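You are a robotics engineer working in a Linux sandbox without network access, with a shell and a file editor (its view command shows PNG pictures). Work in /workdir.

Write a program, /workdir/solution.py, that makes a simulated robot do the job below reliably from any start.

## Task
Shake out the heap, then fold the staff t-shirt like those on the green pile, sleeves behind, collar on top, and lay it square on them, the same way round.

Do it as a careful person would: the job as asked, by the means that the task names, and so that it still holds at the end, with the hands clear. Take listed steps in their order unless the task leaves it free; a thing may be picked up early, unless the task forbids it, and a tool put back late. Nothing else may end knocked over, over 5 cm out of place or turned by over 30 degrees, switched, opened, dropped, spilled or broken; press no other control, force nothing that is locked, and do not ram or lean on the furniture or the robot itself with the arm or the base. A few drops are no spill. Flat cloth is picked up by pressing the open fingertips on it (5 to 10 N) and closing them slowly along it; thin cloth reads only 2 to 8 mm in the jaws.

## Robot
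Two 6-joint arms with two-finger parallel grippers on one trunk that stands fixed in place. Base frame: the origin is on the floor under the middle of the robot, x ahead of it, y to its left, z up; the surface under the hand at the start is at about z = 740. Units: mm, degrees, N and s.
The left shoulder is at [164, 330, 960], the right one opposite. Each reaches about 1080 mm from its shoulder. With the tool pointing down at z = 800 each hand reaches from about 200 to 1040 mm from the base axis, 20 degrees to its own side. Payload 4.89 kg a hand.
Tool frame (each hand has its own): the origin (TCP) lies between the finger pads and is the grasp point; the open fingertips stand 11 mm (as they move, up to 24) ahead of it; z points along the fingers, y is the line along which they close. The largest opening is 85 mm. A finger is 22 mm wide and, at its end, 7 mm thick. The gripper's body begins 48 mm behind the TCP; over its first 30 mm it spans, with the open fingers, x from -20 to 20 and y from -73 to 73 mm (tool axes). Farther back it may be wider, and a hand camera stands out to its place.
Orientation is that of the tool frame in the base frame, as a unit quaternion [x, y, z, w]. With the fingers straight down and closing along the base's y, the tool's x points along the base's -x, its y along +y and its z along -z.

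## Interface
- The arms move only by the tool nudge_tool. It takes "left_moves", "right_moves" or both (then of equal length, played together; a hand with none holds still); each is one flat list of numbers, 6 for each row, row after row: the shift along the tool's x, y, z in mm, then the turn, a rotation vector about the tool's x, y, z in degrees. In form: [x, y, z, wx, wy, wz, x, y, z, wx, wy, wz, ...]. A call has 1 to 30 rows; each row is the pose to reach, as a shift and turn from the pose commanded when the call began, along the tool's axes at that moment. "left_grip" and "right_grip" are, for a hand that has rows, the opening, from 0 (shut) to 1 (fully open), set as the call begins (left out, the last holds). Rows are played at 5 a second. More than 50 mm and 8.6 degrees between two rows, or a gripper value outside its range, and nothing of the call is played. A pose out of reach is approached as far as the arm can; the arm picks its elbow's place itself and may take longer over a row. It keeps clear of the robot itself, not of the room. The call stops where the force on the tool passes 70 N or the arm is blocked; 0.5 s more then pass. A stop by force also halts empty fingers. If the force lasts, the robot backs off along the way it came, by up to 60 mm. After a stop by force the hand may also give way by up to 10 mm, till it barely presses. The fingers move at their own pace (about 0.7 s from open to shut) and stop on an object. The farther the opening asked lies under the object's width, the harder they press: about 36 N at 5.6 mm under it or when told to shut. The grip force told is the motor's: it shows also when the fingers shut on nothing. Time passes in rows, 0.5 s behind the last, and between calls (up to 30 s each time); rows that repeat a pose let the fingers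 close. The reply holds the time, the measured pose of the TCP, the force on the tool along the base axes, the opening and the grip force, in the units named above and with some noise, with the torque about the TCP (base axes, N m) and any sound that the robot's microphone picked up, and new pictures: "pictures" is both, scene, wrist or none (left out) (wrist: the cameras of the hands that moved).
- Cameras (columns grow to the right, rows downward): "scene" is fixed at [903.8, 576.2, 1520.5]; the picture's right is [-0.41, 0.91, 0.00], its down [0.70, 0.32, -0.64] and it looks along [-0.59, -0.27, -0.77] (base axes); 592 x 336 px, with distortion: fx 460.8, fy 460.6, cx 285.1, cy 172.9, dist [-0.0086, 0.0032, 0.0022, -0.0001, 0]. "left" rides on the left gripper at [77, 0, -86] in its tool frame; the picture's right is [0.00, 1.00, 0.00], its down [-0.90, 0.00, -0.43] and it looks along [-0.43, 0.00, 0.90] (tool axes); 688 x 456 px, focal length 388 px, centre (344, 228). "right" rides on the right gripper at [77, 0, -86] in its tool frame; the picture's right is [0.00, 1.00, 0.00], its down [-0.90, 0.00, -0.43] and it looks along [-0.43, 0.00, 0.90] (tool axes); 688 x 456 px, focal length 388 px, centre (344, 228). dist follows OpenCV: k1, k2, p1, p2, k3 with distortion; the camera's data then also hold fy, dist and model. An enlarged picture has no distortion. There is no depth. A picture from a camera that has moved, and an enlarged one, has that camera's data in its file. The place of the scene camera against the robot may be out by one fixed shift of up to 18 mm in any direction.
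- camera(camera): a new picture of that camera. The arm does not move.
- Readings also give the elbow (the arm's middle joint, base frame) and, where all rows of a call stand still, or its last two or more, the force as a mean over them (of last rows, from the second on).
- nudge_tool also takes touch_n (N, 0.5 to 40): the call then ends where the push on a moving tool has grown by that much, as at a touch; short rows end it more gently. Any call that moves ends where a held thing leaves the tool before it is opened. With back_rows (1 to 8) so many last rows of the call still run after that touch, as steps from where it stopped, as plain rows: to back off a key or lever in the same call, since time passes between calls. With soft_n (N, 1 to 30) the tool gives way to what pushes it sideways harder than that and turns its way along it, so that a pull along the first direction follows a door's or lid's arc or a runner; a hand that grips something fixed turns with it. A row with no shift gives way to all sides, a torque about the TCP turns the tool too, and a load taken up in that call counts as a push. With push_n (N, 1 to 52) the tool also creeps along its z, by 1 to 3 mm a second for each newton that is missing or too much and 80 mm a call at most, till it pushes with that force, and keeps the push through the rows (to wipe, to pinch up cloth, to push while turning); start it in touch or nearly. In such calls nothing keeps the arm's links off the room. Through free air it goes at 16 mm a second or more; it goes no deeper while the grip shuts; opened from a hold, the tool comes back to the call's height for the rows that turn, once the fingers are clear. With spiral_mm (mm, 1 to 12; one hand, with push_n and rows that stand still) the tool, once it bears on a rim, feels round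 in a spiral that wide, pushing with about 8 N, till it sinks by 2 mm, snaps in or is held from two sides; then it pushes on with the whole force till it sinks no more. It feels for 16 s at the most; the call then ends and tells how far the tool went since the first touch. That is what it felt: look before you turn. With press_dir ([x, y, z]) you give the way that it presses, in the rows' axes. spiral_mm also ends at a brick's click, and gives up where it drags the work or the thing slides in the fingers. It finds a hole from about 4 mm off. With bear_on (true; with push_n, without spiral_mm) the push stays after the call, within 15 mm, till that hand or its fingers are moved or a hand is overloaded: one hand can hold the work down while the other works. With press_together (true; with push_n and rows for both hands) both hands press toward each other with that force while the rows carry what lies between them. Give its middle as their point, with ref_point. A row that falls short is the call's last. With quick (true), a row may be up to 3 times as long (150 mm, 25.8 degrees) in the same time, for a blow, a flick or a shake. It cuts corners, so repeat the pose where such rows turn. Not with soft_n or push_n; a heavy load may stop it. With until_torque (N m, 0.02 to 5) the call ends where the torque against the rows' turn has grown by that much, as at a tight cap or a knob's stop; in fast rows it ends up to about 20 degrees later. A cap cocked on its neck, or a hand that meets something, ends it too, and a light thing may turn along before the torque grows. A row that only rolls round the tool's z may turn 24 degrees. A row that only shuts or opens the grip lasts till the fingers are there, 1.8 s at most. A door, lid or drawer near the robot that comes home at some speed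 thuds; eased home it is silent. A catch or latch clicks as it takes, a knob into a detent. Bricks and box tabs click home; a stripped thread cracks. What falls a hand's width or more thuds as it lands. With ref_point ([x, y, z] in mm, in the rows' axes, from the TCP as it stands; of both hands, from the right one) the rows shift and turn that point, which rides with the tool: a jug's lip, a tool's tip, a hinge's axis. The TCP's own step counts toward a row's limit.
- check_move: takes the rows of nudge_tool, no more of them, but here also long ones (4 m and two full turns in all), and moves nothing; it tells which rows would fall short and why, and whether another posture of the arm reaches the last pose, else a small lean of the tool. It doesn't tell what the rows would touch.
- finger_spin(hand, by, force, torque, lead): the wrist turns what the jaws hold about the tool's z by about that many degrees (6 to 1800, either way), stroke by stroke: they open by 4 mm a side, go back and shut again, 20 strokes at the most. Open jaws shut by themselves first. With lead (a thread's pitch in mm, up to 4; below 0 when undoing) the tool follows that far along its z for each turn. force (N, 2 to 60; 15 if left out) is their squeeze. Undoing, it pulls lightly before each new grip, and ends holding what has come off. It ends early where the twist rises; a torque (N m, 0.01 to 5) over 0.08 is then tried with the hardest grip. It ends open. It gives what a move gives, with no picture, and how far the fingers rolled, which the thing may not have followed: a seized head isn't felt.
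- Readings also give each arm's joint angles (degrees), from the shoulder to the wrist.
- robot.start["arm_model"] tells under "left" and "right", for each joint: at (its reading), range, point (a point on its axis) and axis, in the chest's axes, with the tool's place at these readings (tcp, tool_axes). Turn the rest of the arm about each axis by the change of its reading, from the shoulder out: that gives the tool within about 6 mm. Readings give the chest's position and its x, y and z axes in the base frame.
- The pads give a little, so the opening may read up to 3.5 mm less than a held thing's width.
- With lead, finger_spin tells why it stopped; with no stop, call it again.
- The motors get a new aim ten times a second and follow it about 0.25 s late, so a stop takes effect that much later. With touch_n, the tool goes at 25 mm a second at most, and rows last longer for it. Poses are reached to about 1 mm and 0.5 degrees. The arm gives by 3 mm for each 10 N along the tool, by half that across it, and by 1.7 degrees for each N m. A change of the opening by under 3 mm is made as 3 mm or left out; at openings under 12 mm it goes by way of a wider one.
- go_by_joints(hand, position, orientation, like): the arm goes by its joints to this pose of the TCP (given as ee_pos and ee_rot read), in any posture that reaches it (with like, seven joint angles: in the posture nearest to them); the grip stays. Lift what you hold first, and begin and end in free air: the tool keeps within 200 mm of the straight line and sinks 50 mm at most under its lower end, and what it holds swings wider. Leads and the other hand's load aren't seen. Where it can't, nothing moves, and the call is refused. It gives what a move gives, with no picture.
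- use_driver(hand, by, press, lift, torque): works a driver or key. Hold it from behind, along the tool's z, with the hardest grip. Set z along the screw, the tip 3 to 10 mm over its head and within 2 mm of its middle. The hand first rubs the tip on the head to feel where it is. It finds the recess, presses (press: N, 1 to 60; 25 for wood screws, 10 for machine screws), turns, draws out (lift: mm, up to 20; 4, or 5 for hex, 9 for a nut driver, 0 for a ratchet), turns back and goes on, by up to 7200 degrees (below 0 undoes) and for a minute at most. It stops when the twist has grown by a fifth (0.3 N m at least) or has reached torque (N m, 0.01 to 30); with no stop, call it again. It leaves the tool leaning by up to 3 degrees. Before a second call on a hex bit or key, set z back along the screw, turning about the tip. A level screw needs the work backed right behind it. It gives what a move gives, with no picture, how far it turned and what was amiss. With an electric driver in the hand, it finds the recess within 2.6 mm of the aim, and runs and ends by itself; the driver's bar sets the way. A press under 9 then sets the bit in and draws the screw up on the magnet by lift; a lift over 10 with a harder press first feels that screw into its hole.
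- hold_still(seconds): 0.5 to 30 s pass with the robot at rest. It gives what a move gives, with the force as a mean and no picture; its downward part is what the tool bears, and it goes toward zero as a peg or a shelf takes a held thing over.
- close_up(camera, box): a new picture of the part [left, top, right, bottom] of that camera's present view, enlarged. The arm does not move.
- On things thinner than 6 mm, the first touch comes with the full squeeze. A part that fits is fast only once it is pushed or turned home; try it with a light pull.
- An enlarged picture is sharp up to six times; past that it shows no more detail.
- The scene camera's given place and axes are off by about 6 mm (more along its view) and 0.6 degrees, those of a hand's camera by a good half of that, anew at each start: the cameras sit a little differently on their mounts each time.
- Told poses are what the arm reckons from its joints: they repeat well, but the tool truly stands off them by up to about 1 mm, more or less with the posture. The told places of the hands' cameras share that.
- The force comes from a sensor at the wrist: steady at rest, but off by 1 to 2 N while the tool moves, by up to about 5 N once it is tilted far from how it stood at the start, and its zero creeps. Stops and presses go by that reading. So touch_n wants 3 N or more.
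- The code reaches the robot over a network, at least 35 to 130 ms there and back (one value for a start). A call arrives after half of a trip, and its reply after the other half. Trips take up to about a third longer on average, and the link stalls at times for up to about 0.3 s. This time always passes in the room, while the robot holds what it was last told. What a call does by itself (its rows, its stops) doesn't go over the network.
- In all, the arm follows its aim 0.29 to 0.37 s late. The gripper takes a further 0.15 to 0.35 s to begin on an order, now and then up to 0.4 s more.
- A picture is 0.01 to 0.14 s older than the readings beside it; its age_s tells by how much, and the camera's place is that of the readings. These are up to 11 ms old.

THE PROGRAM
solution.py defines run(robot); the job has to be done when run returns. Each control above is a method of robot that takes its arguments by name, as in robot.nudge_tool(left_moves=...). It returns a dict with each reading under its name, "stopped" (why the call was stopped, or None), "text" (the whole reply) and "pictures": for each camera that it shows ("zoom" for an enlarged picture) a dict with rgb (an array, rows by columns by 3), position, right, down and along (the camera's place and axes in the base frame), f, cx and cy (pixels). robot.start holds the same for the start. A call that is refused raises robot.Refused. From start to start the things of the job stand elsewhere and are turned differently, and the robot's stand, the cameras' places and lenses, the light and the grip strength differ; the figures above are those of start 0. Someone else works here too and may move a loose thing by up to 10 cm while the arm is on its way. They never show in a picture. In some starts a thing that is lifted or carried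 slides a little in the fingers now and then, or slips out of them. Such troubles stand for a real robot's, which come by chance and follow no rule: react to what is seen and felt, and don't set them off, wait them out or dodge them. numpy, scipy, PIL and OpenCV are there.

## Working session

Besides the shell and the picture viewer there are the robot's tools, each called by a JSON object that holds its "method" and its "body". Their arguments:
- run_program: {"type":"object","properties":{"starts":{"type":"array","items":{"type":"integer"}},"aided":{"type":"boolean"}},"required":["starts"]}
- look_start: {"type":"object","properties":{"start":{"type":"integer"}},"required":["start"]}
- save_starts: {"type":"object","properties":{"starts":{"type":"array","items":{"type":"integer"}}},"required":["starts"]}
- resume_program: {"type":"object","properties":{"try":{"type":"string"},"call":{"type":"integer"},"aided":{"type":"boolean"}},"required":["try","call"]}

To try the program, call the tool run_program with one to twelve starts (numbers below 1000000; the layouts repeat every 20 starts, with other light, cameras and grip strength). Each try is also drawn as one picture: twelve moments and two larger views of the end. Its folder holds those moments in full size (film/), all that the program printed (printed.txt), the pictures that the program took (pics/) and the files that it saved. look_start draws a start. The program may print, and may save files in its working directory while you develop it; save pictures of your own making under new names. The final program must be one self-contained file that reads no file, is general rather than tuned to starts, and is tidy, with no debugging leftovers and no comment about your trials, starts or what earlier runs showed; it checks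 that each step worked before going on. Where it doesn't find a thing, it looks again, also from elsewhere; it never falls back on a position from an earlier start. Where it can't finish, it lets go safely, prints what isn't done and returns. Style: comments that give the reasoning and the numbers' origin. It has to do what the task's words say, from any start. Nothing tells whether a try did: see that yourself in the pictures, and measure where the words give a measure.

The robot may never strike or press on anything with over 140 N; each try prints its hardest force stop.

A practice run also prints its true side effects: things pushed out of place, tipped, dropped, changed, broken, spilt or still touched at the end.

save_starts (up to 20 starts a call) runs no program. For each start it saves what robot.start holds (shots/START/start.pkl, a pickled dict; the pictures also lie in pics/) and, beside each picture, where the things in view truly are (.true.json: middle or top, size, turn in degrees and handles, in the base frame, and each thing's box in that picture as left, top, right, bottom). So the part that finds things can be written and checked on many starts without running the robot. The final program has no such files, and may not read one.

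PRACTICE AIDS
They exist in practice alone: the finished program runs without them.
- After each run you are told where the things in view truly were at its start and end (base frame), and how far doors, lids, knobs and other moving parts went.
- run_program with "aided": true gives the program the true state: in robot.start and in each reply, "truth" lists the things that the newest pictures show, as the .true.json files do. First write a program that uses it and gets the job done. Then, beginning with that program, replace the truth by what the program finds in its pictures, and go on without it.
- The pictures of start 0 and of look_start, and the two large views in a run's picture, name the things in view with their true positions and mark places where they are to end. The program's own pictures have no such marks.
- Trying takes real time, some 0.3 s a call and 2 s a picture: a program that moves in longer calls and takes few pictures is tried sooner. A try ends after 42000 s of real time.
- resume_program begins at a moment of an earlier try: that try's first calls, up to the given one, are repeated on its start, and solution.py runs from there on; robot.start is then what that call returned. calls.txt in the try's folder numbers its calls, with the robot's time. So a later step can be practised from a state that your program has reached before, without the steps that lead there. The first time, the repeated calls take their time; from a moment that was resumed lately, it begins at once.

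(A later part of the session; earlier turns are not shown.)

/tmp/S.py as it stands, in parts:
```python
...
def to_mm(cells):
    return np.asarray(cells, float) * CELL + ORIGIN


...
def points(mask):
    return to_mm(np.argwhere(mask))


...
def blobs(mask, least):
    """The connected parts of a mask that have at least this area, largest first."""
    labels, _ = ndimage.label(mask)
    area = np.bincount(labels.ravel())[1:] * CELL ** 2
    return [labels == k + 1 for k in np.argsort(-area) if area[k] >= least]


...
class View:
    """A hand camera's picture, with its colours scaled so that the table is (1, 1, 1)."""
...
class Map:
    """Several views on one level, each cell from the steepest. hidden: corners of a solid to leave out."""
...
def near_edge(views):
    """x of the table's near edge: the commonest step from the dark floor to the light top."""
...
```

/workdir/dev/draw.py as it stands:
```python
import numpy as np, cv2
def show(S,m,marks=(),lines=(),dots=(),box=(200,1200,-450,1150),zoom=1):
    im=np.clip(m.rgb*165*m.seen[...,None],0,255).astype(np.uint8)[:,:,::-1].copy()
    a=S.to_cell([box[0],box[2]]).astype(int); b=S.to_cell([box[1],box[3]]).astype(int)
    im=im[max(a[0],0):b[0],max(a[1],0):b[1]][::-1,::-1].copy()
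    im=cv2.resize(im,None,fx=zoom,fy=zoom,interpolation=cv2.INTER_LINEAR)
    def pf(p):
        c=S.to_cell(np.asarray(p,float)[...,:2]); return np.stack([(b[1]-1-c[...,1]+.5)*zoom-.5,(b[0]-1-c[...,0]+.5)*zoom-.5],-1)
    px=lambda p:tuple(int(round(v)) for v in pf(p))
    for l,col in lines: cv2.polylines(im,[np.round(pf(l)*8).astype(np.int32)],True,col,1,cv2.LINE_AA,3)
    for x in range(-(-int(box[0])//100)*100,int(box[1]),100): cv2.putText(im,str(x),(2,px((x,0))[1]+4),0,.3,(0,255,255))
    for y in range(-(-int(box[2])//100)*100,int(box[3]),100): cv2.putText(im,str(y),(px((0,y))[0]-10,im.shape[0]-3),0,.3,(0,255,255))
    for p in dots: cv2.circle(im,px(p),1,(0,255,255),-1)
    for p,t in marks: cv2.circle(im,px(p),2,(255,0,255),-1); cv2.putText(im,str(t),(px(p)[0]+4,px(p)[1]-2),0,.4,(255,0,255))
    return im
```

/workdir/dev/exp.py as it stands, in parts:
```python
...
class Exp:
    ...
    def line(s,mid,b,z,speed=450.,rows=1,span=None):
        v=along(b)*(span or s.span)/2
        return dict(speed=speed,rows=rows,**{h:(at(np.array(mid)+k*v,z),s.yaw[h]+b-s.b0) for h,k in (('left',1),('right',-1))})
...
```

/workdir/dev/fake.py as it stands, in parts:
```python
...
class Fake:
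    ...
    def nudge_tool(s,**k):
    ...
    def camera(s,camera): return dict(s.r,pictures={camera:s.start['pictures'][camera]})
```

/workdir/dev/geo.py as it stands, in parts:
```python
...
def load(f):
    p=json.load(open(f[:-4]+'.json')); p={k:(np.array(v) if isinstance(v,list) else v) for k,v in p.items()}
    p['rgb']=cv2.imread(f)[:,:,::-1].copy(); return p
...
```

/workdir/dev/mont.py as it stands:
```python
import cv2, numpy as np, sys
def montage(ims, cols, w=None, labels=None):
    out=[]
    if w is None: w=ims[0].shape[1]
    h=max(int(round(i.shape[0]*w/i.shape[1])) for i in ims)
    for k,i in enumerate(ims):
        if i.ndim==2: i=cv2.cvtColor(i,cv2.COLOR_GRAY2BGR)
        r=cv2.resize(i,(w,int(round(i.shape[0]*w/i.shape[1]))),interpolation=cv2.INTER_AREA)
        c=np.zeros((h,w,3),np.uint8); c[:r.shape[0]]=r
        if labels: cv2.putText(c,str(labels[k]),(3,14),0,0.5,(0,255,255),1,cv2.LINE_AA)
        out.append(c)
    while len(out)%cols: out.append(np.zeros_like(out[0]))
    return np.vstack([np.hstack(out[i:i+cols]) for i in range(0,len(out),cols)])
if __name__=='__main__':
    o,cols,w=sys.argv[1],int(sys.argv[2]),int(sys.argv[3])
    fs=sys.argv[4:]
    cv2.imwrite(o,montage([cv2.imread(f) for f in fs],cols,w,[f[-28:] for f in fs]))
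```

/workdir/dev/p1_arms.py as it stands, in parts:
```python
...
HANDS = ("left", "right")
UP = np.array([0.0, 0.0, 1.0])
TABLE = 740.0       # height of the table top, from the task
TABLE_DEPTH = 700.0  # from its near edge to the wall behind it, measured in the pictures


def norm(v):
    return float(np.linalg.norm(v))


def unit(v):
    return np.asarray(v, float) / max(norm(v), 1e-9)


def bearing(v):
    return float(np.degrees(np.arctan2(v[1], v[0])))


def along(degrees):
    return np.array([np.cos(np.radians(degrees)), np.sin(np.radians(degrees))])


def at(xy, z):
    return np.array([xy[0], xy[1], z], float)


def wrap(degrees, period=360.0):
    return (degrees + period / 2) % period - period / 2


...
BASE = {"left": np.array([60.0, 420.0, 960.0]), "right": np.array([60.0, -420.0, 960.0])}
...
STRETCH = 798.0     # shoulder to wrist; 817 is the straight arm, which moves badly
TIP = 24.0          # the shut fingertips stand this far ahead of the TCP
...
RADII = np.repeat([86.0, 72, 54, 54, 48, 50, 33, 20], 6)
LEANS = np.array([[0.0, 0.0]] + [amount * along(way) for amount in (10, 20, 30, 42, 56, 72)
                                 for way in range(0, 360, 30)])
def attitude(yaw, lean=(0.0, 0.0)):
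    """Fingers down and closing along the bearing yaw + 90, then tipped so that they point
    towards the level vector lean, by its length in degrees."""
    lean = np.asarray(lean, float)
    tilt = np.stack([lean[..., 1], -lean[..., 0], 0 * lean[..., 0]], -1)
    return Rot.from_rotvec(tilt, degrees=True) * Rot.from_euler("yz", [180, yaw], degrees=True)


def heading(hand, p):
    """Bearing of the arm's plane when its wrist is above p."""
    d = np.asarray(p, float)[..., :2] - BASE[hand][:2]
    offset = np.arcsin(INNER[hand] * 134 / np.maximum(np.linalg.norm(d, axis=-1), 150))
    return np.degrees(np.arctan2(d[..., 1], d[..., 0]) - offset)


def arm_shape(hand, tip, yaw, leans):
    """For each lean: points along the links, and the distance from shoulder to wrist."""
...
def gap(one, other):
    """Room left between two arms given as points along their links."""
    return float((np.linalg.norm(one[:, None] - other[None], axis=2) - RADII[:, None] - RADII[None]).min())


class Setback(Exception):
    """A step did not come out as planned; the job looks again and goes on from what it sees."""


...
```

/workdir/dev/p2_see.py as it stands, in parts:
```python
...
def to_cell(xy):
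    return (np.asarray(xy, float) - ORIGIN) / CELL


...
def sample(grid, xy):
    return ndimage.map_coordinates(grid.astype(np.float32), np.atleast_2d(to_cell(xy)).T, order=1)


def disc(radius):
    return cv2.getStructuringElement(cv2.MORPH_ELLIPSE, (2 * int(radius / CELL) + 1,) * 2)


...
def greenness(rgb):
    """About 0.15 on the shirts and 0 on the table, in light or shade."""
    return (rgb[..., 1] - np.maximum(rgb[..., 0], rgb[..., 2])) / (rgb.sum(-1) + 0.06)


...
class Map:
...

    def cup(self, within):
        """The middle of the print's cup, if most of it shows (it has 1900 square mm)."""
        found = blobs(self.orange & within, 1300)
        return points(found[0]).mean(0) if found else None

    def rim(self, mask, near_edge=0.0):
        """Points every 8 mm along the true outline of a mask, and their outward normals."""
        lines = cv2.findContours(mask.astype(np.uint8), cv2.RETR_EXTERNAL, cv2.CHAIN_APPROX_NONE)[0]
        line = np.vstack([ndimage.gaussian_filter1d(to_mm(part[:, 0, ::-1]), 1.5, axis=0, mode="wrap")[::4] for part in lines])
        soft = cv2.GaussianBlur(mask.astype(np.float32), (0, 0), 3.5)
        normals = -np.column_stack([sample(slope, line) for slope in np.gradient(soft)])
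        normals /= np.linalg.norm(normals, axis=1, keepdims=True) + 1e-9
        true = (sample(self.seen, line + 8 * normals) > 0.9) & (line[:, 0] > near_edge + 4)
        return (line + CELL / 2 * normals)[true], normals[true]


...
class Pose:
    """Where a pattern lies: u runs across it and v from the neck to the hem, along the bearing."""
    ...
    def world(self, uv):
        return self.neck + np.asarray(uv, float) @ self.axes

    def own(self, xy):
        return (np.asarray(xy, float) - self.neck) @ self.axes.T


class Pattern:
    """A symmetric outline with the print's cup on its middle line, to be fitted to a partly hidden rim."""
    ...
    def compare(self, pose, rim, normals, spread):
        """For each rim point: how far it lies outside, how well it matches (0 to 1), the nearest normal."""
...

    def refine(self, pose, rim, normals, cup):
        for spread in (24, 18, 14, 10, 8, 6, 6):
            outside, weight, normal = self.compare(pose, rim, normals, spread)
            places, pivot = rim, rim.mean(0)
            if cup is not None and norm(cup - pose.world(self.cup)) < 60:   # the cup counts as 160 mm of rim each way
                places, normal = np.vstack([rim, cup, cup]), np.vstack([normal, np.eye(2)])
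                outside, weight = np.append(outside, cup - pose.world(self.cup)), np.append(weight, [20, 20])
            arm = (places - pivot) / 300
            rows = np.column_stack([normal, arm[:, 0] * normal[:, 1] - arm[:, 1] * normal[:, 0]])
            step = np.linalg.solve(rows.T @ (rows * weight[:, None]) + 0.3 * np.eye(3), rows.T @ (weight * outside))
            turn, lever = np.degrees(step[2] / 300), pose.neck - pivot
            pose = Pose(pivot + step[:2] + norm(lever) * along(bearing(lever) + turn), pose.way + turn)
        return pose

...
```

View /tmp/m.png

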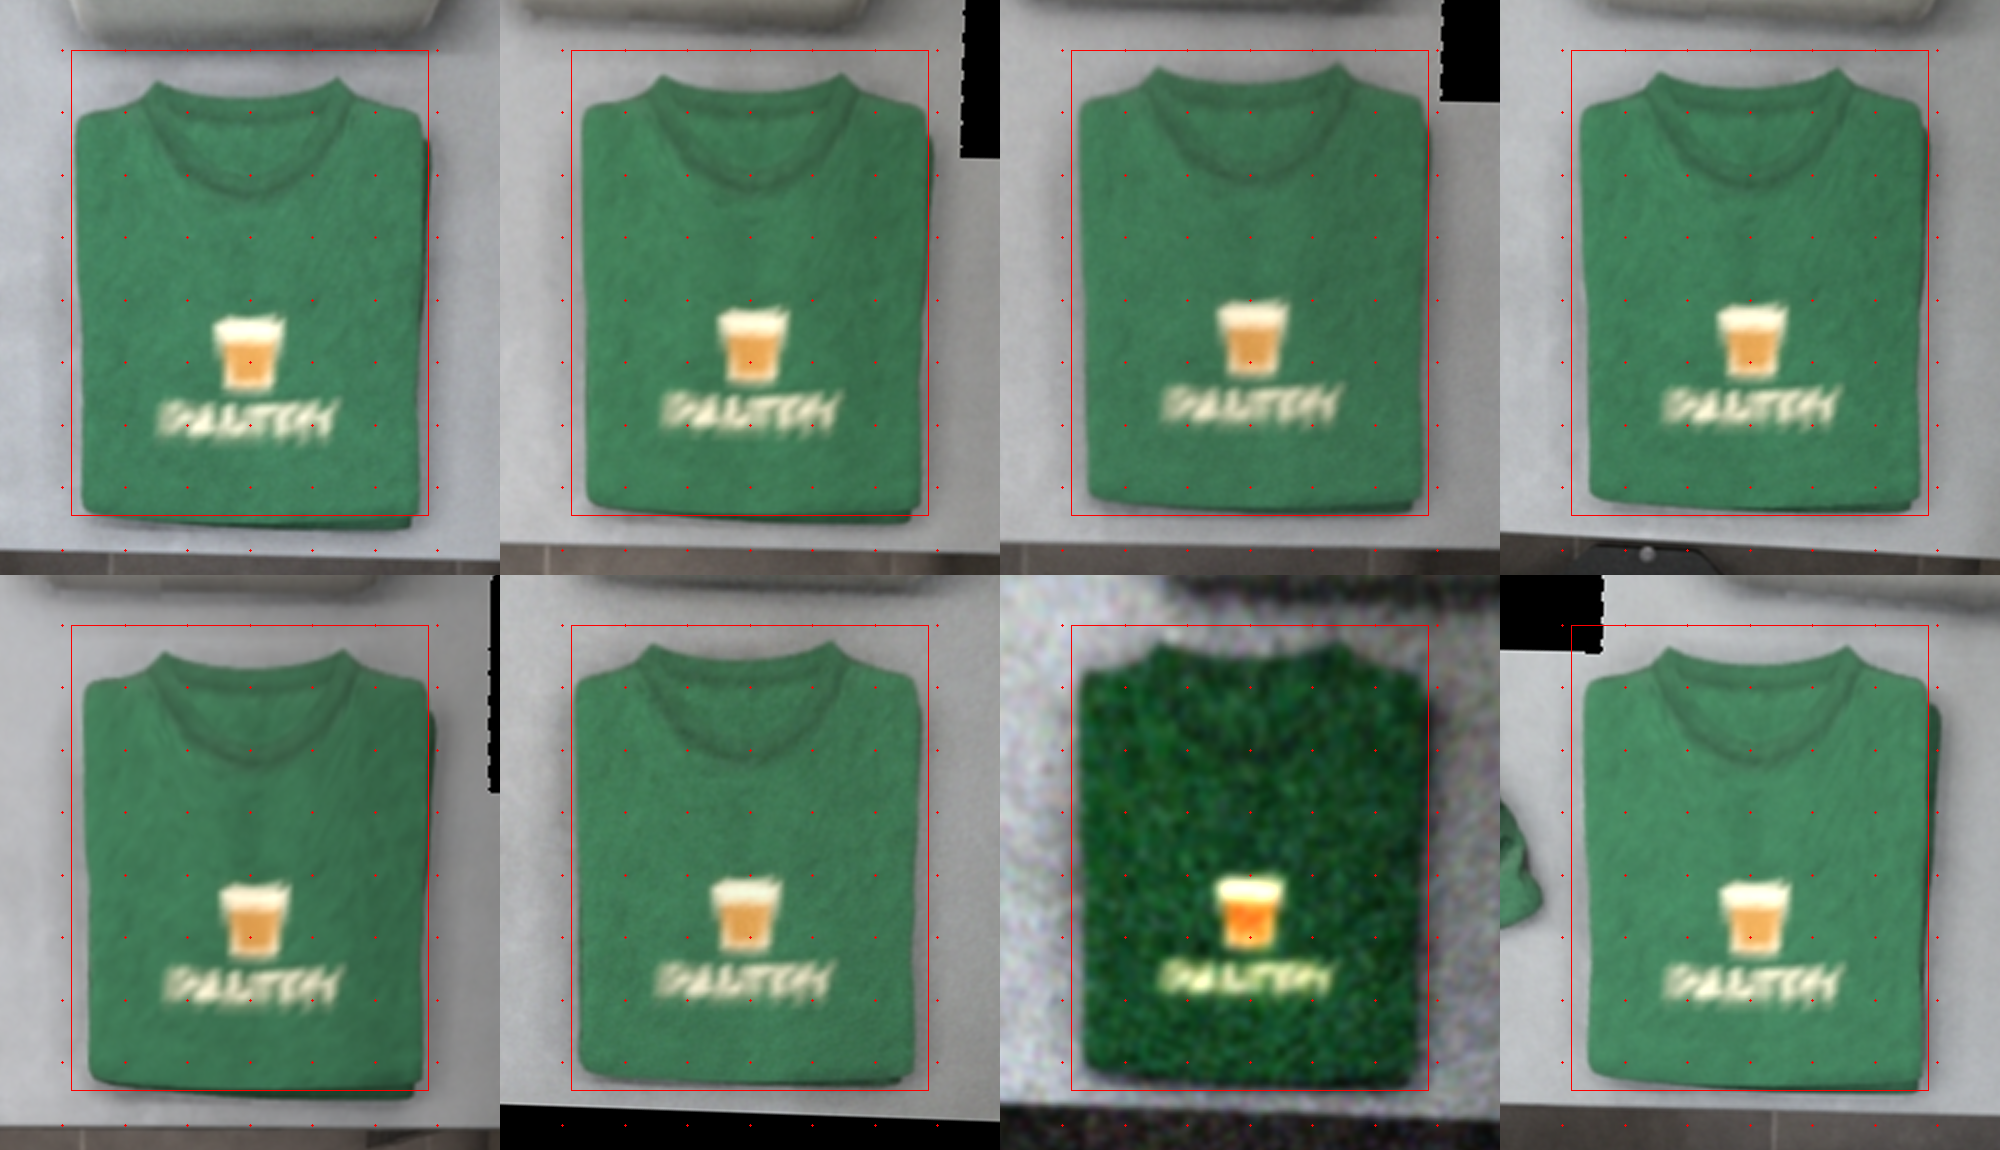

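```bash
cd /workdir; for s in 0 1 2 4 5 6 7 9 12 14 15 18; do echo -n "$s: "; grep -E '^\[[0-9]+ (on|close[0-9])\]' runs/006_start$s/log.txt | sed -E 's/.* (on|close.)\] t=([0-9.]+) real=[0-9]+ l:\[[^]]*\] F\[[^,]*, [^,]*, ([^]]*)\] w([0-9.]+).*/\1 t\2 F\3 w\4;/' | tr '\n' ' '; echo; done; cat runs/006_start1/log.txt | cut -c1-200 | head -40; cat runs/006_start1/printed.txt | head
```

```text
0: on t8.8 F8.2 w40.9; close0 t15.8 F-0.6 w2.3; on t27.5 F-1.0 w2.3; close0 t30.4 F-0.8 w2.3; on t49.3 F6.9 w40.0; close0 t56.4 F-0.7 w4.1; on t75.6 F6.6 w29.9; close0 t82.7 F-0.8 w2.9; 
1: on t28.6 F8.1 w40.8; close1 t30.8 F-0.7 w3.7; on t52.5 F13.5 w40.8; close1 t54.6 F-0.8 w2.7; on t77.3 F7.2 w40.8; close1 t80.6 F-0.9 w5.1; 
2: on t10.5 F5.6 w40.0; close2 t12.9 F-0.5 w3.2; on t31.8 F3.8 w40.8; close2 t34.1 F-0.4 w4.4; on t52.1 F4.3 w40.5; close2 t54.4 F-0.2 w4.1; 
4: on t10.5 F3.5 w40.3; close1 t16.8 F-0.2 w4.0; on t39.3 F5.7 w40.7; close1 t45.6 F-0.3 w6.1; on t66.6 F13.8 w41.2; close1 t68.7 F0.0 w2.3; 
5: on t9.9 F19.1 w43.6; close2 t12.2 F-0.6 w4.0; on t32.3 F4.3 w40.0; close2 t35.2 F-1.1 w5.2; on t56.8 F3.1 w40.0; close2 t60.0 F-0.9 w2.4; 
6: on t10.1 F5.0 w39.7; close0 t17.2 F-0.4 w3.2; on t37.0 F3.3 w40.3; close0 t40.5 F-0.4 w4.1; on t59.7 F4.4 w40.3; close0 t66.8 F-0.1 w4.1; 
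7: on t11.3 F9.3 w40.0; close1 t14.3 F-0.7 w3.5; on t34.5 F12.9 w41.3; close1 t36.6 F-0.4 w2.4; on t59.8 F13.0 w41.9; close1 t66.0 F-0.1 w4.5; 
9: on t9.6 F11.9 w42.0; close0 t13.3 F-1.0 w8.3; on t36.0 F16.4 w40.5; close0 t39.4 F-0.5 w6.0; on t60.7 F10.2 w40.8; close0 t68.4 F-0.5 w4.8; 
12: on t9.6 F32.8 w44.0; close0 t14.1 F-0.2 w2.8; on t33.7 F4.7 w40.0; close0 t36.6 F-0.5 w3.6; on t57.4 F10.5 w41.2; close0 t64.4 F-0.3 w4.8; 
14: on t8.7 F5.6 w40.0; close2 t11.1 F-0.2 w4.7; on t30.9 F6.7 w40.3; close2 t33.3 F-1.0 w7.2; on t52.1 F8.0 w40.7; close2 t55.1 F-0.1 w5.8; 
15: on t9.7 F18.0 w41.2; close0 t14.4 F-1.2 w7.2; on t36.9 F9.8 w41.2; close0 t40.6 F-1.0 w7.2; on t63.0 F13.5 w40.8; close0 t65.9 F-0.5 w6.8; 
18: on t11.3 F8.3 w40.3; close0 t15.6 F-0.7 w4.0; on t35.0 F13.0 w40.7; close0 t37.9 F-0.5 w3.2; on t58.4 F20.4 w41.8; close0 t61.9 F-0.2 w6.5; 
[1 survey] t=1.5 real=4 l:[470, 500, 1380] F[0.1, 0.0, 0.0] w85.3 r:[480, -80, 1350] F[-0.5, -0.5, -1.0] w85.3
x0 423.0892018779343 yp 3.0
[4 room] t=4.4 real=15 l:[470, 500, 1379] F[0.6, 0.6, -0.3] w85.3 r:[480, -200, 1250] F[-3.1, 0.5, -0.7] w85.3
[6 room] t=6.6 real=22 l:[470, 500, 1379] F[0.5, 0.3, -0.5] w85.3 r:[480, -250, 1250] F[-2.2, 0.1, -0.1] w85.3
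[8 room] t=10.4 real=35 l:[470, 500, 1379] F[0.5, 0.4, 0.1] w85.3 r:[481, -300, 1250] F[-0.8, -1.5, 0.3] w85.3
[10 room] t=12.7 real=44 l:[469, 500, 1379] F[0.4, 0.2, 0.3] w85.3 r:[480, -200, 1250] F[-0.2, -0.4, 0.2] w85.3
[12 room] t=15.7 real=55 l:[480, 650, 1250] F[0.6, -0.1, 2.2] w85.3 r:[480, -200, 1250] F[-1.2, -0.4, -0.9] w85.3
[14 room] t=17.7 real=63 l:[480, 650, 1250] F[0.4, 0.4, 1.4] w85.3 r:[480, -200, 1250] F[-1.4, 0.0, -0.9] w85.3
[16 room] t=21.7 real=79 l:[450, 600, 1250] F[2.4, 1.4, -0.4] w85.3 r:[480, -200, 1250] F[-0.3, 0.4, -1.5] w85.3
[18 look] t=23.1 real=85 l:[513, 526, 1330] F[0.7, 0.1, -0.4] w85.3 r:[473, -4, 1299] F[0.3, -0.3, 0.0] w85.3
[21 look] t=24.5 real=92 l:[573, 305, 1330] F[-0.6, -0.4, -0.2] w85.3 r:[430, -200, 1250] F[-0.4, -0.8, 0.8] w85.3
   truth {'own_corners': [[767.0, 325.0, 744.0], [663.0, 299.0, 742.0], [754.0, 443.0, 752.0], [742.0, 258.0, 741.0]], 'neck': [564.0, 349.0, 745.0], 'lies_open': 0.12, 'top_z': 884.0}
   pinch left [594. 393.] 107 0
[23 over] t=27.3 real=123 l:[594, 393, 803] F[0.1, 0.0, -0.5] w40.5 r:[430, -200, 1250] F[-1.5, 0.4, 0.2] w85.3
[24 on] t=28.6 real=199 l:[594, 393, 765] F[-1.8, 0.1, 8.1] w40.8 r:[430, -200, 1250] F[-1.4, 0.1, -0.2] w85.3
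[25 close1] t=30.8 real=342 l:[594, 393, 812] F[-0.3, 0.4, -0.7] w3.7 r:[430, -200, 1250] F[-1.3, -0.1, 0.4] w85.3
[26 lift] t=35.9 real=564 l:[513, 133, 1620] F[-0.5, 0.3, -5.3] w3.1 r:[430, -200, 1250] F[-0.9, 0.1, 0.1] w85.3
   truth {'own_corners': [[479.0, 24.0, 941.0], [529.0, 80.0, 989.0], [612.0, 129.0, 1363.0], [548.0, 121.0, 1209.0]], 'neck': [520.0, 124.0, 1569.0], 'lies_open': 0.07, 'top_z': 1630.0}
[29 streak] t=41.0 real=794 l:[824, 853, 831] F[-0.6, -0.8, -1.1] w3.1 r:[483, 54, 1200] F[-0.3, -0.4, 0.4] w85.3
   truth {'own_corners': [[532.0, 233.0, 749.0], [632.0, 278.0, 742.0], [804.0, 673.0, 748.0], [701.0, 506.0, 741.0]], 'neck': [797.0, 827.0, 772.0], 'lies_open': 0.28, 'top_z': 837.0}
   streak 677.5104331333115
[31 lower] t=43.1 real=896 l:[823, 853, 780] F[0.4, -0.4, 0.0] w3.1 r:[483, 54, 1200] F[-0.5, 0.7, 0.5] w85.3
[32 release] t=45.0 real=947 l:[823, 853, 880] F[0.1, -0.2, -1.5] w45.6 r:[484, 54, 1200] F[0.6, -0.1, 0.5] w85.3
[33 look] t=46.8 real=952 l:[513, 736, 1330] F[0.4, 0.0, 0.0] w85.3 r:[474, 60, 1300] F[-0.9, -0.4, 0.7] w85.3
[36 look] t=48.3 real=959 l:[572, 514, 1331] F[-0.1, -0.6, -0.2] w85.3 r:[429, -200, 1250] F[-1.0, -0.3, 0.5] w85.3
   truth {'own_corners': [[532.0, 233.0, 749.0], [632.0, 278.0, 742.0], [804.0, 672.0, 749.0], [701.0, 506.0, 741.0]], 'neck': [784.0, 826.0, 742.0], 'lies_open': 0.29, 'top_z': 799.0}
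   pinch left [824. 676.] 67 0
[38 over] t=51.2 real=987 l:[824, 676, 803] F[0.0, 0.1, -0.2] w40.5 r:[430, -200, 1250] F[-1.2, -0.2, 0.0] w85.3
[39 on] t=52.5 real=1057 l:[825, 676, 770] F[-1.2, -1.2, 13.5] w40.8 r:[430, -200, 1250] F[-1.2, -0.2, 0.0] w85.3
[40 close1] t=54.6 real=1199 l:[824, 677, 813] F[-0.3, 0.0, -0.8] w2.7 r:[430, -200, 1250] F[-1.1, 0.2, 0.1] w85.3
[41 lift] t=60.2 real=1471 l:[513, 133, 1620] F[-0.4, 0.4, -5.6] w2.7 r:[430, -200, 1250] F[-1.4, -0.3, -0.1] w85.3
   truth {'own_corners': [[520.0, 100.0, 1059.0], [548.0, 142.0, 1111.0], [558.0, 137.0, 1521.0], [443.0, 138.0, 1214.0]], 'neck': [594.0, 194.0, 1439.0], 'lies_open': 0.09, 'top_z': 1614.0}
[44 streak] t=65.2 real=1688 l:[824, 853, 831] F[-0.2, 0.6, -0.8] w2.7 r:[484, 53, 1200] F[-0.7, -0.7, -0.4] w85.3
   truth {'own_corners': [[629.0, 407.0, 745.0], [710.0, 491.0, 741.0], [811.0, 796.0, 763.0], [614.0, 543.0, 759.0]], 'neck': [822.0, 782.0, 742.0], 'lies_open': 0.25, 'top_z': 815.0}
   streak 485.5988427845768
[46 lower] t=66.3 real=1746 l:[824, 853, 781] F[0.1, -0.2, 1.6] w2.7 r:[483, 52, 1200] F[-0.8, 0.0, -0.6] w85.3
[47 release] t=69.2 real=1864 l:[823, 853, 879] F[0.0, -0.2, -0.3] w44.9 r:[484, 53, 1200] F[-0.6, 0.1, 0.1] w85.3
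[48 look] t=71.0 real=1871 l:[514, 830, 1330] F[0.9, 0.2, -0.9] w84.7 r:[473, 59, 1300] F[-0.9, -0.6, 0.8] w85.3
[51 look] t=73.4 real=1881 l:[573, 610, 1329] F[0.7, -0.2, 0.0] w84.7 r:[431, -200, 1250] F[-0.8, 0.4, 0.9] w85.3
   truth {'own_corners': [[629.0, 409.0, 745.0], [712.0, 494.0, 741.0], [810.0, 793.0, 761.0], [614.0, 547.0, 759.0]], 'neck': [823.0, 781.0, 742.0], 'lies_open': 0.26, 'top_z': 813.0}
```

```bash
cd /workdir; cat > /tmp/t4.py <<'E'
import sys,pickle,time,json,glob; sys.path[:0]=['/tmp','/workdir/dev']
import S, numpy as np, cv2
from mont import montage
from draw import show
ims=[]
for s in (0,1,2,4,5,6,7,9,12,14,15,18):
    L=pickle.load(open(f'/workdir/runs/006_start{s}/log.pkl','rb'))
    V=[S.View(e[2]) for e in L if e[0]=='survey']; x0=S.near_edge(V)
    T=[t for f in glob.glob(f'shots/{s}/pics/*.true.json') for t in json.load(open(f))['things'] if 'folded' in t['name']]
    t=max(T,key=lambda t:t['centre'][2]); cy=t['centre'][1]
    m=S.Map(V,840); X,Y=S.to_mm(np.indices(S.GRID).transpose(1,2,0)).transpose(2,0,1)
    red=cv2.GaussianBlur(m.rgb[...,0],(0,0),1)
    bright=(red>1.17)&(red-cv2.blur(red,(41,41))>0.08)&(X>x0+380)&(X<x0+580)&(abs(Y-cy)<400)
    B=S.blobs(bright,1500); P=S.points(np.any(B,0)) if B else np.zeros((1,2))
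    print(s,round(x0),cy,len(B),'front',P[:,0].min()-x0,'left',P[:,1].max()-cy-143)
    m.rgb[np.any(B,0)]*=[1,.6,.6]
    ims.append(show(S,m,box=(x0+200,x0+720,cy-300,cy+400)))
cv2.imwrite('/tmp/m.png',montage(ims,4))
E
python /tmp/t4.py
```

```text
0 369 -94.0 1 front 418.6952380952381 left 17.0
1 423 -147.0 1 front 433.01395348837207 left 66.0
2 373 -164.0 1 front 453.37142857142857 left 63.0
4 326 -116.0 1 front 438.0379146919431 left 17.0
5 372 -94.0 1 front 415.6847290640394 left -61.0
6 473 -125.0 1 front 442.8348623853211 left 44.0
7 275 -224.0 1 front 444.7118644067797 left 11.0
9 321 -141.0 1 front 416.75 left -6.0
12 376 -107.0 1 front 433.81042654028437 left -50.0
14 375 34.0 1 front 417.48571428571427 left -91.0
15 271 -131.0 2 front 430.76271186440675 left 24.0
18 422 -124.0 1 front 421.52073732718895 left 9.0
```

View /tmp/m.png

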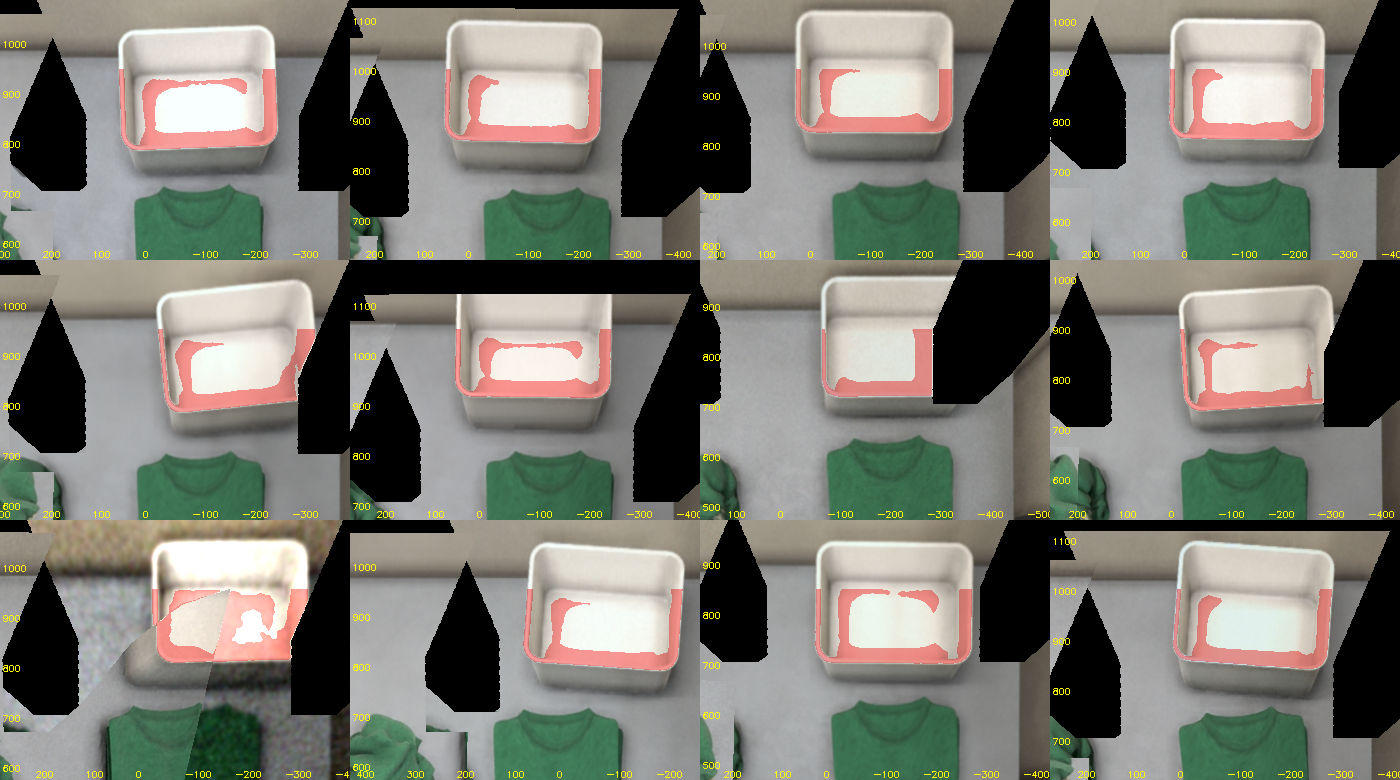

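```bash
cd /workdir; python - <<'E'
s=open('dev/p1_arms.py').read()
head=s[:s.index('class Setback')]
head=head.replace('''TABLE = 740.0       # height of the table top, from the task
TABLE_DEPTH = 700.0  # from its near edge to the wall behind it, measured in the pictures
''','''TABLE = 740.0   # height of the table top, from the task
''').replace('''LEANS = np.array(''','''# The same for the room's solids; the fingers are meant to touch.
BULK = np.repeat([75.0, 62, 48, 48, 48, 46, 0, 42], 6)
LEANS = np.array(''')
head=head.replace('''def wrap(degrees''','''def distances(places, place):
    return np.linalg.norm(places - place, axis=-1)


def wrap(degrees''')
body='''def best_pair(options):
    """Of each hand's (cost, fault, pose, shape), the cheapest two that keep clear of each other.
    Returns the poses and by how many mm they break a limit."""
    best = (np.inf,)
    ranked = [sorted(options[hand], key=lambda option: option[0])[:30] for hand in HANDS]
    for left, right in sorted(itertools.product(*ranked), key=lambda pair: pair[0][0] + pair[1][0]):
        if left[0] + right[0] >= best[0]:
            break
        room = gap(left[3], right[3])
        cost = left[0] + right[0] + 3 * max(45 - room, 0)
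        if cost < best[0]:
            best = (cost, {"left": left[2], "right": right[2]}, max(left[1], right[1], 25 - room))
    return best[1:]


class Setback(Exception):
    """A step did not come out as planned; the job looks again and goes on from what it sees."""


class Arms:
    """Moves the fingertips along way points, and leans each tool as reach and room demand.
    A hand's pose is (fingertip, yaw, lean)."""

    def __init__(self, robot):
        self.robot, self.last = robot, robot.start
        self.solids = []    # (lowest corner, highest corner) of what the links must keep off
        self.aim, self.now = {}, {hand: (None, 0.0) for hand in HANDS}
        self.take_readings(HANDS)

    def take_readings(self, hands):
        """Goes on from where the hands are rather than from where they were sent."""
        for hand in hands:
            p, turn = np.array(self.last[hand + "_ee_pos"], float), Rot.from_quat(self.last[hand + "_ee_rot"])
            z, before = turn.apply(UP), self.now[hand][1]
            lean = unit(z[:2]) * np.degrees(np.arccos(np.clip(-z[2], -1, 1)))
            yaw = -(attitude(0, lean).inv() * turn).as_rotvec(degrees=True)[2]
            self.aim[hand] = (p, turn)
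            self.now[hand] = (p + TIP * z, before + wrap(yaw - before), lean)

    def tip(self, hand):
        return self.now[hand][0]

    def holding(self):
        """The hands with cloth in them: it reads 2 to 8 mm, a thick bunch more, empty jaws 0."""
        return [hand for hand in HANDS if 0.8 < self.last[hand + "_grip_width"] < 25]

    def push(self, hand):
        return self.last[hand + "_force"][2]

    def picture(self, camera):
        return self.robot.camera(camera=camera)["pictures"][camera]

    def options(self, hand, tip, yaw, leans, costs):
        """What best_pair wants, for each lean; the fault is by how many mm one arm breaks its limits."""
        shape, stretch = arm_shape(hand, tip, yaw, leans)
        wrist = shape[:, 29]
        fault = np.maximum(stretch - STRETCH, 0)
        # A wrist near its own base axis swings the elbow about, towards the room's fittings.
        fault += np.maximum(290 - distances(wrist[:, :2], BASE[hand][:2]), 0)
        fault += np.maximum(np.abs(yaw - heading(hand, wrist)) - 168, 0) * 5   # the last joint ends at 175
        for low, high in self.solids:
            fault += np.maximum(BULK - distances(shape, shape.clip(low, high)), 0).max(1)
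        return [(cost + 5 * bad, bad, (tip, yaw, lean), links) for cost, bad, lean, links in zip(costs, fault, leans, shape)]

    def free_options(self, hand, tip, yaw, before):
        """Any lean will do; a small one, and one like the last, is better."""
        leans = np.vstack([LEANS, before])
        return self.options(hand, tip, yaw, leans, distances(leans, 0) + 0.6 * distances(leans, before))

    def plan(self, ways, now):
        """Rows for way points, and their worst fault. A way point gives (tip, yaw) or (tip, yaw, lean)
        for a hand or both, and the speed in mm/s or the least number of rows."""
        rows, worst = [], 0.0
        for way in ways:
            start = now
            goal = {h: (np.array(way[h][0], float), way[h][1], (*way[h], None)[2]) if h in way else start[h] for h in HANDS}
            length = max(norm(goal[h][0] - start[h][0]) for h in HANDS)
            turn = max(abs(goal[h][1] - start[h][1]) for h in HANDS)
            count = max(int(np.ceil(max(5 * length / way.get("speed", 600), turn / 20))), way.get("rows", 1))
            stages = min(count, int(np.ceil(max(length / 130, turn / 40, 1))))
            for stage in range(1, stages + 1):
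                done, options = round(count * stage / stages), {}
                for h in HANDS:
                    tip, yaw = (a + (b - a) * done / count for a, b in zip(start[h][:2], goal[h][:2]))
                    if goal[h][2] is None or (h in way and stage < stages):
                        options[h] = self.free_options(h, tip, yaw, now[h][2])
                    else:
                        options[h] = self.options(h, tip, yaw, np.array([goal[h][2]], float), [0])
                end, fault = best_pair(options)
                swing = max(np.hypot(end[h][1] - now[h][1], norm(end[h][2] - now[h][2])) for h in HANDS)
                steps = max(done - round(count * (stage - 1) / stages), int(np.ceil(swing / 23)))
                rows += [{h: tuple(a + (b - a) * k / steps for a, b in zip(now[h], end[h])) for h in HANDS}
                         for k in range(1, steps + 1)]
                now, worst = end, max(worst, fault)
        return rows, worst

    def move(self, *ways, grip=None, touch_n=None):
        """Plays the way points; grip gives openings in mm. With touch_n the move may end early.
        Raises Setback if it is cut short otherwise, or if cloth slips out."""
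        grip = grip or {}
        hands = [h for h in HANDS if h in grip or any(h in way for way in ways)]
        held = set(self.holding()) - set(grip)
        rows, _ = self.plan(ways, self.now)
        for first in range(0, len(rows), 30):
            part, aims = rows[first:first + 30], {}
            call = {hand + "_grip": opening / 85 for hand, opening in grip.items()}
            if touch_n:
                call["touch_n"] = touch_n
            for hand in hands:
                p0, turn0 = self.aim[hand]
                turns = [attitude(*row[hand][1:]) for row in part]
                poses = [(p0, turn0)] + [(row[hand][0] - TIP * turn.apply(UP), turn) for row, turn in zip(part, turns)]
                call[hand + "_moves"] = [float(v) for p, turn in poses[1:] for v in (
                    *turn0.inv().apply(p - p0), *(turn0.inv() * turn).as_rotvec(degrees=True))]
                if any(norm(b[0] - a[0]) > 49.9 or np.degrees((a[1].inv() * b[1]).magnitude()) > 8.5
                       for a, b in zip(poses, poses[1:])):
                    call["quick"] = True
                aims[hand] = poses[-1]
            try:
                self.last = self.robot.nudge_tool(**call)
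            except self.robot.Refused as refusal:
                raise Setback("a move was refused: %s" % refusal)
            stopped = self.last["stopped"]
            if stopped or "out of reach" in self.last["text"]:
                self.take_readings(hands)
            else:
                self.aim.update(aims)
                self.now = part[-1]
            if held - set(self.holding()):
                raise Setback("the cloth slipped out")
            if stopped and touch_n:
                return
            if stopped or any(norm(self.aim[h][0] - aims[h][0]) > 20 for h in hands):
                raise Setback("a move was cut short: %s" % (stopped or "out of reach"))
'''
open('dev/p1_arms.py','w').write(head+body)

s=open('dev/p2_see.py').read()
s=s[:s.index('    def cup(self, within):')]+'''    def prints(self, within=True):
        """For each whole print that shows: the middle of its cup, and the bearing from there to the word."""
        found, white = [], points(self.cloth & ~self.orange & (greenness(self.rgb) < 0.06))
        for blob in blobs(self.orange & within, 450):    # the orange has about 900 square mm
            cup = points(blob).mean(0)
            near = white[distances(white, cup) < 110] - cup
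            down = unit(near.sum(0))
            for _ in range(3):
                word = near[near @ down > 28]
                if len(word) < 150:
                    break
                down = np.linalg.eigh(np.cov(word.T))[1][:, 0]
                down *= np.sign(word.mean(0) @ down)
            else:   # the word is 140 mm long, and its middle 50 mm under the cup's
                across = word @ [down[1], -down[0]]
                if 115 < np.ptp(across) < 170 and abs(across.mean()) < 15 and abs(word.mean(0) @ down - 50) < 14:
                    found.append((cup, bearing(down)))
        return found

'''+s[s.index('    def rim(self'):]
s=s[:s.index('    def refine(self')]+'''    def from_print(self, cup, way):
        return Pose(cup - self.cup[1] * along(way), way)

    def refine(self, pose, rim, normals, cup=None):
        """Draws the outline onto the rim in ever narrower steps; the cup counts as 160 mm of rim each way."""
        for spread in (26, 20, 16, 13, 10, 10):
            outside, weight, normal = self.compare(pose, rim, normals, spread)
            places, pivot = rim, pose.world(self.cup)
            if cup is not None:
                places, normal = np.vstack([rim, cup, cup]), np.vstack([normal, np.eye(2)])
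                outside, weight = np.append(outside, cup - pivot), np.append(weight, [20, 20])
            arm = (places - pivot) / 300
            rows = np.column_stack([normal, arm[:, 0] * normal[:, 1] - arm[:, 1] * normal[:, 0]])
            step = np.linalg.solve(rows.T @ (rows * weight[:, None]) + 0.3 * np.eye(3), rows.T @ (weight * outside))
            pose = self.from_print(pivot + step[:2], pose.way + np.degrees(step[2] / 300))
        return pose

    def search(self, rim, normals):
        """The pose that matches the longest stretch of rim and leaves the least of it outside."""
        guesses = []
        for way in range(0, 360, 4):    # each pair of points with like normals votes for a place of the neck
            axes = Pose((0, 0), way).axes
            i, j = np.nonzero(normals @ (self.normals[::2] @ axes).T > 0.975)
            cells = np.round((rim[i] - self.line[::2][j] @ axes + 1500) / 14).astype(int).clip(0, 255)
            votes = np.bincount(cells[:, 0] * 256 + cells[:, 1], minlength=256 * 256).reshape(256, 256)
            votes = cv2.blur(votes.astype(np.float32), (2, 2))
            for _ in range(4):
                i, j = np.unravel_index(votes.argmax(), votes.shape)
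                guesses.append(Pose((np.array([i, j]) - 0.5) * 14 - 1500, way))
                votes[max(i - 4, 0):i + 5, max(j - 4, 0):j + 5] = 0

        def worth(pose, spread):
            outside, match, _ = self.compare(pose, rim, normals, spread)
            return match.sum() - np.clip((outside - 15) / 30, 0, 1).sum()

        guesses.sort(key=lambda pose: -worth(pose, 18))
        return max((self.refine(guess, rim, normals) for guess in guesses[:30]), key=lambda pose: worth(pose, 11))

    def matched(self, pose, rim, normals):
        """The rim points that lie on the outline, as (u, v)."""
        return pose.own(rim[self.compare(pose, rim, normals, 12)[1] > 0.4])


# Half outlines in mm, from the middle of the collar round to the middle of the far end, and the v
# of the cup; measured in top views of the spread shirt and of the pile.
SHOULDER, CUFF, HEM = np.array([208.0, 58.0]), np.array([368.0, 162.0]), np.array([243.0, 665.0])
SHIRT = Pattern([(0, 20), (45, 16), (78, 0), SHOULDER, CUFF, (298, 286), (246, 272), HEM, (0, HEM[1])], 228)
PILE = Pattern([(0, 17), (45, 13), (73, 0), (87, 17), (138, 32), (134, 346), (0, 351)], 229)


class Shirt:
    """What a map shows of the shirt on the table."""

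    def __init__(self, chart, mask, edge):
        self.chart, self.mask, self.edge = chart, mask, edge
        self.cloth = points(mask)
        self.rim, self.normals = chart.rim(mask, edge)
        prints = chart.prints(mask)
        self.face_up = bool(prints)
        if prints:
            self.cup, self.print_way = prints[0]
            self.pose = SHIRT.refine(SHIRT.from_print(*prints[0]), self.rim, self.normals, self.cup)
        else:
            self.pose = SHIRT.search(self.rim, self.normals)
        self.matched = SHIRT.matched(self.pose, self.rim, self.normals)
        self.spill = float((SHIRT.compare(self.pose, self.rim, self.normals, 12)[0] > 30).sum() * 8)
        self.spread = self.covers(230, 70, 640)
        # Only a shirt that lies open has no fold to hide its print in.
        self.face_down = self.spread > 0.85 and not (chart.orange & mask).sum() > 25

    def covers(self, half, first, last):
        """The share of a strip of the pattern, as far as it is on the table, that has cloth."""
        places = self.pose.world([(u, v) for u in np.linspace(-half, half, 31) for v in np.arange(first, last + 1, 10)])
        places = places[(places[:, 0] > self.edge + 6) & (sample(self.chart.seen, places) > 0.9)]
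        return float(sample(self.mask, places).mean()) if len(places) > 30 else 0.0

    def found(self, low, high):
        """The length of rim that matches the pattern within a box of (u, v)."""
        low, high = np.minimum(low, high), np.maximum(low, high)
        return 8 * int(np.all((self.matched >= low) & (self.matched <= high), axis=1).sum())

    def corner(self, uv, outward, radius):
        """The grip for the outermost tip of cloth near a place of the pattern, or None."""
        near = self.cloth[distances(self.cloth, self.pose.world(uv)) < radius]
        if len(near) == 0:
            return None
        tip = near[np.argmax(near @ (np.array(outward) @ self.pose.axes))]
        return grip_at(self.cloth, tip) if distances(self.rim, tip).min() < 14 else None

    def hem_grip(self, side):
        return self.corner(HEM * [side, 1], (side, 1), 110)

    def sleeve_grip(self, side):
        """A grip on the sleeve's top edge, as near to the cuff as that edge lies free."""
        for share, outward, radius in [(1, (1, -0.2), 50)] + [(share, (0.55, -0.84), 30) for share in (0.7, 0.4, 0.1)]:
            uv = (SHOULDER + share * (CUFF - SHOULDER)) * [side, 1]
            grip = self.corner(uv, np.array(outward) * [side, 1], radius)
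            if grip and grip[0][0] > self.edge + 15 and self.found(uv - 70, uv + 70) >= 72:
                return grip
        return None

    def tips(self):
        """Grips for the sharp places of the rim, sharpest first; a lone corner is thinner than a fold."""
        kernel = disc(45).astype(np.float32)
        share = sample(cv2.filter2D(self.mask.astype(np.float32), -1, kernel / kernel.sum()), self.rim)
        tips = []
        for tip in self.rim[np.argsort(share)]:
            if tip[0] > self.edge + 15 and all(norm(tip - other) > 60 for other in tips):
                tips.append(tip)
        return [grip_at(self.cloth, tip) for tip in tips[:8]]


def grip_at(cloth, tip):
    """A place 22 mm inside a tip of cloth, and the bearing across the tip for the fingers to close along."""
    inward = unit(cloth[distances(cloth, tip) < 45].mean(0) - tip)
    return tip + 22 * inward, bearing(inward) + 90
'''
open('dev/p2_see.py','w').write(s)
E
cat dev/p1_arms.py dev/p2_see.py > /tmp/S.py
cat > /tmp/t1.py <<'E'
import sys,pickle,time; sys.path[:0]=['/tmp','/workdir/dev']
import S, numpy as np, cv2
from draw import show
from mont import montage
def groups(run):
    L=pickle.load(open(f'/workdir/runs/{run}/log.pkl','rb')); G=[]
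    for tag,c,p,t,n in L:
        if c=='scene': continue
        if G and G[-1][0]==tag and n-G[-1][3]<=3: G[-1][1].append(p); G[-1][3]=n
        else: G.append([tag,[p],t,n])
    return G
ims=[]
for run,tags in [('013_start0',['look']),('006_start0',['diag','flat','fold']),('009_start0',['look'])]+[(f'006_start{s}',['heap']) for s in (1,2,4,12)]:
  for tag,pics,t,n in groups(run):
    if tag not in tags: continue
    t0=time.time(); V=[S.View(p) for p in pics]; x0=S.near_edge(V) or 370
    mp=S.Map(V,777); pr=[p for p in mp.prints() if p[0][1]<40]; hid=None
    if pr:
        b=mp.cloth&(S.to_mm(np.indices(S.GRID).transpose(1,2,0))[...,1]<52)
        rim,nr=mp.rim(b); pose=S.PILE.refine(S.PILE.from_print(*pr[0]),rim,nr,pr[0][0])
        print(run,tag,'x0',round(x0),'pile',pose.world((0,170)).round(1),round(pose.way,1),round(pr[0][1],1),len(S.PILE.matched(pose,rim,nr))*8)
        c=pose.world([(u,v) for u in (-150,150) for v in (-10,365)]); hid=np.array([S.at(p,z) for p in c for z in (740,779)])
    m=S.Map(V,745,hid); m.cloth[:int(S.to_cell([x0,0])[0])]=0; m.cloth[:,:350]=0; B=S.blobs(m.cloth,5000)
    if not B: continue
    t1=time.time(); sh=S.Shirt(m,B[0],x0); ps=sh.pose
    print('    shirt',ps.neck.round(),round(ps.way,1),getattr(sh,'print_way',None),'matched',len(sh.matched)*8,len(sh.rim)*8,'spill',sh.spill,'spread',round(sh.spread,2),sh.face_up,sh.face_down,round(t1-t0,2),round(time.time()-t1,2))
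    marks=[(g[0],n) for n,g in (('h+',sh.hem_grip(1)),('h-',sh.hem_grip(-1)),('s+',sh.sleeve_grip(1)),('s-',sh.sleeve_grip(-1)),('t',sh.tips()[0])) if g]
    ims.append(show(S,m,marks,lines=[(ps.world(S.SHIRT.corners),(0,0,255))],dots=ps.world(sh.matched),box=(250,1100,-50,950),zoom=1))
cv2.imwrite('/tmp/m.png',montage(ims,5,400))
E
python /tmp/t1.py
```

```text
013_start0 look x0 368 pile [575.5 -93.2] -179.4 -178.5 1016
    shirt [307. 427.] -7.6 -3.9993956981265177 matched 1112 1664 spill 0.0 spread 0.98 True False 0.44 0.03
013_start0 look x0 370 pile [576.2 -93.5] -179.2 -178.4 1048
    shirt [409. 404.] 5.5 6.395429472406113 matched 312 1512 spill 296.0 spread 0.48 True False 0.38 0.03
013_start0 look x0 370 pile [556.6 -85.8] -183.3 -173.8 776
006_start0 diag x0 370 pile [577.  -94.9] -179.2 -178.4 1056
    shirt [584. 778.] -52.4 -50.472940451535166 matched 912 1976 spill 0.0 spread 0.65 True False 0.53 0.03
006_start0 flat x0 371 pile [577.7 -94.8] -179.1 -178.4 1104
    shirt [653. 765.] 269.6 None matched 1192 1960 spill 0.0 spread 0.97 False True 0.43 0.18
006_start0 fold x0 370 pile [577.4 -94.9] -179.1 -178.4 1088
    shirt [675. 779.] 267.6 None matched 904 1696 spill 0.0 spread 0.66 False False 0.47 0.18
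009_start0 look x0 370 pile [576.2 -94.2] -179.4 -178.5 1112
    shirt [652. 767.] 270.0 None matched 1088 1688 spill 0.0 spread 0.97 False True 0.35 0.17
    shirt [1041.  297.] 180.4 None matched 352 720 spill 0.0 spread 0.01 False False 0.33 0.11
006_start1 heap x0 423 pile [ 631.9 -148.2] -179.3 -179.0 1120
    shirt [643. 620.] 225.3 None matched 312 736 spill 0.0 spread 0.18 False False 0.47 0.12
006_start1 heap x0 423 pile [ 629.7 -148. ] -179.9 -178.9 864
    shirt [938. 800.] 253.8 None matched 432 1624 spill 72.0 spread 0.3 False False 0.43 0.18
006_start1 heap x0 423 pile [ 628.8 -148.1] -179.9 -178.9 840
    shirt [875. 732.] 180.2 None matched 536 1248 spill 0.0 spread 0.31 False False 0.44 0.15
006_start2 heap x0 372 pile [ 591.5 -166.3] -178.7 -178.2 1096
    shirt [1189.  258.] 183.9 None matched 288 744 spill 0.0 spread 0.14 False False 0.43 0.12
006_start2 heap x0 373 pile [ 592.2 -166.5] -179.1 -178.2 680
    shirt [658. 454.] 129.1 None matched 568 1208 spill 32.0 spread 0.23 False False 0.43 0.14
006_start2 heap x0 372 pile [ 592.  -165.3] -178.5 -178.1 832
    shirt [580. 147.] 56.1 None matched 440 1456 spill 56.0 spread 0.3 False False 0.44 0.16
006_start4 heap x0 326 pile [ 540.6 -115.2] -176.8 -176.2 1104
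    shirt [1142.  255.] 183.7 None matched 296 744 spill 0.0 spread 0.14 False False 0.42 0.12
006_start4 heap x0 326 pile [ 539.6 -114.7] -177.3 -176.3 936
    shirt [614. 841.] 308.4 None matched 520 1104 spill 0.0 spread 0.17 False False 0.41 0.14
006_start4 heap x0 326 pile [ 539.6 -114.4] -177.2 -176.2 960
    shirt [823. 900.] 258.3 None matched 464 1584 spill 0.0 spread 0.33 False False 0.44 0.18
006_start12 heap x0 377 pile [ 587.  -106.5] -180.0 -177.7 1088
    shirt [1193.  266.] 185.1 None matched 288 752 spill 0.0 spread 0.14 False False 0.43 0.12
006_start12 heap x0 377 pile [ 588.4 -105.1] -178.8 -177.6 936
    shirt [715. 480.] 143.6 None matched 440 1080 spill 0.0 spread 0.33 False False 0.45 0.15
006_start12 heap x0 377 pile [ 589.1 -101.5] -178.8 -177.3 992
    shirt [459. 273.] 80.4 None matched 472 1744 spill 80.0 spread 0.45 False False 0.44 0.18
```

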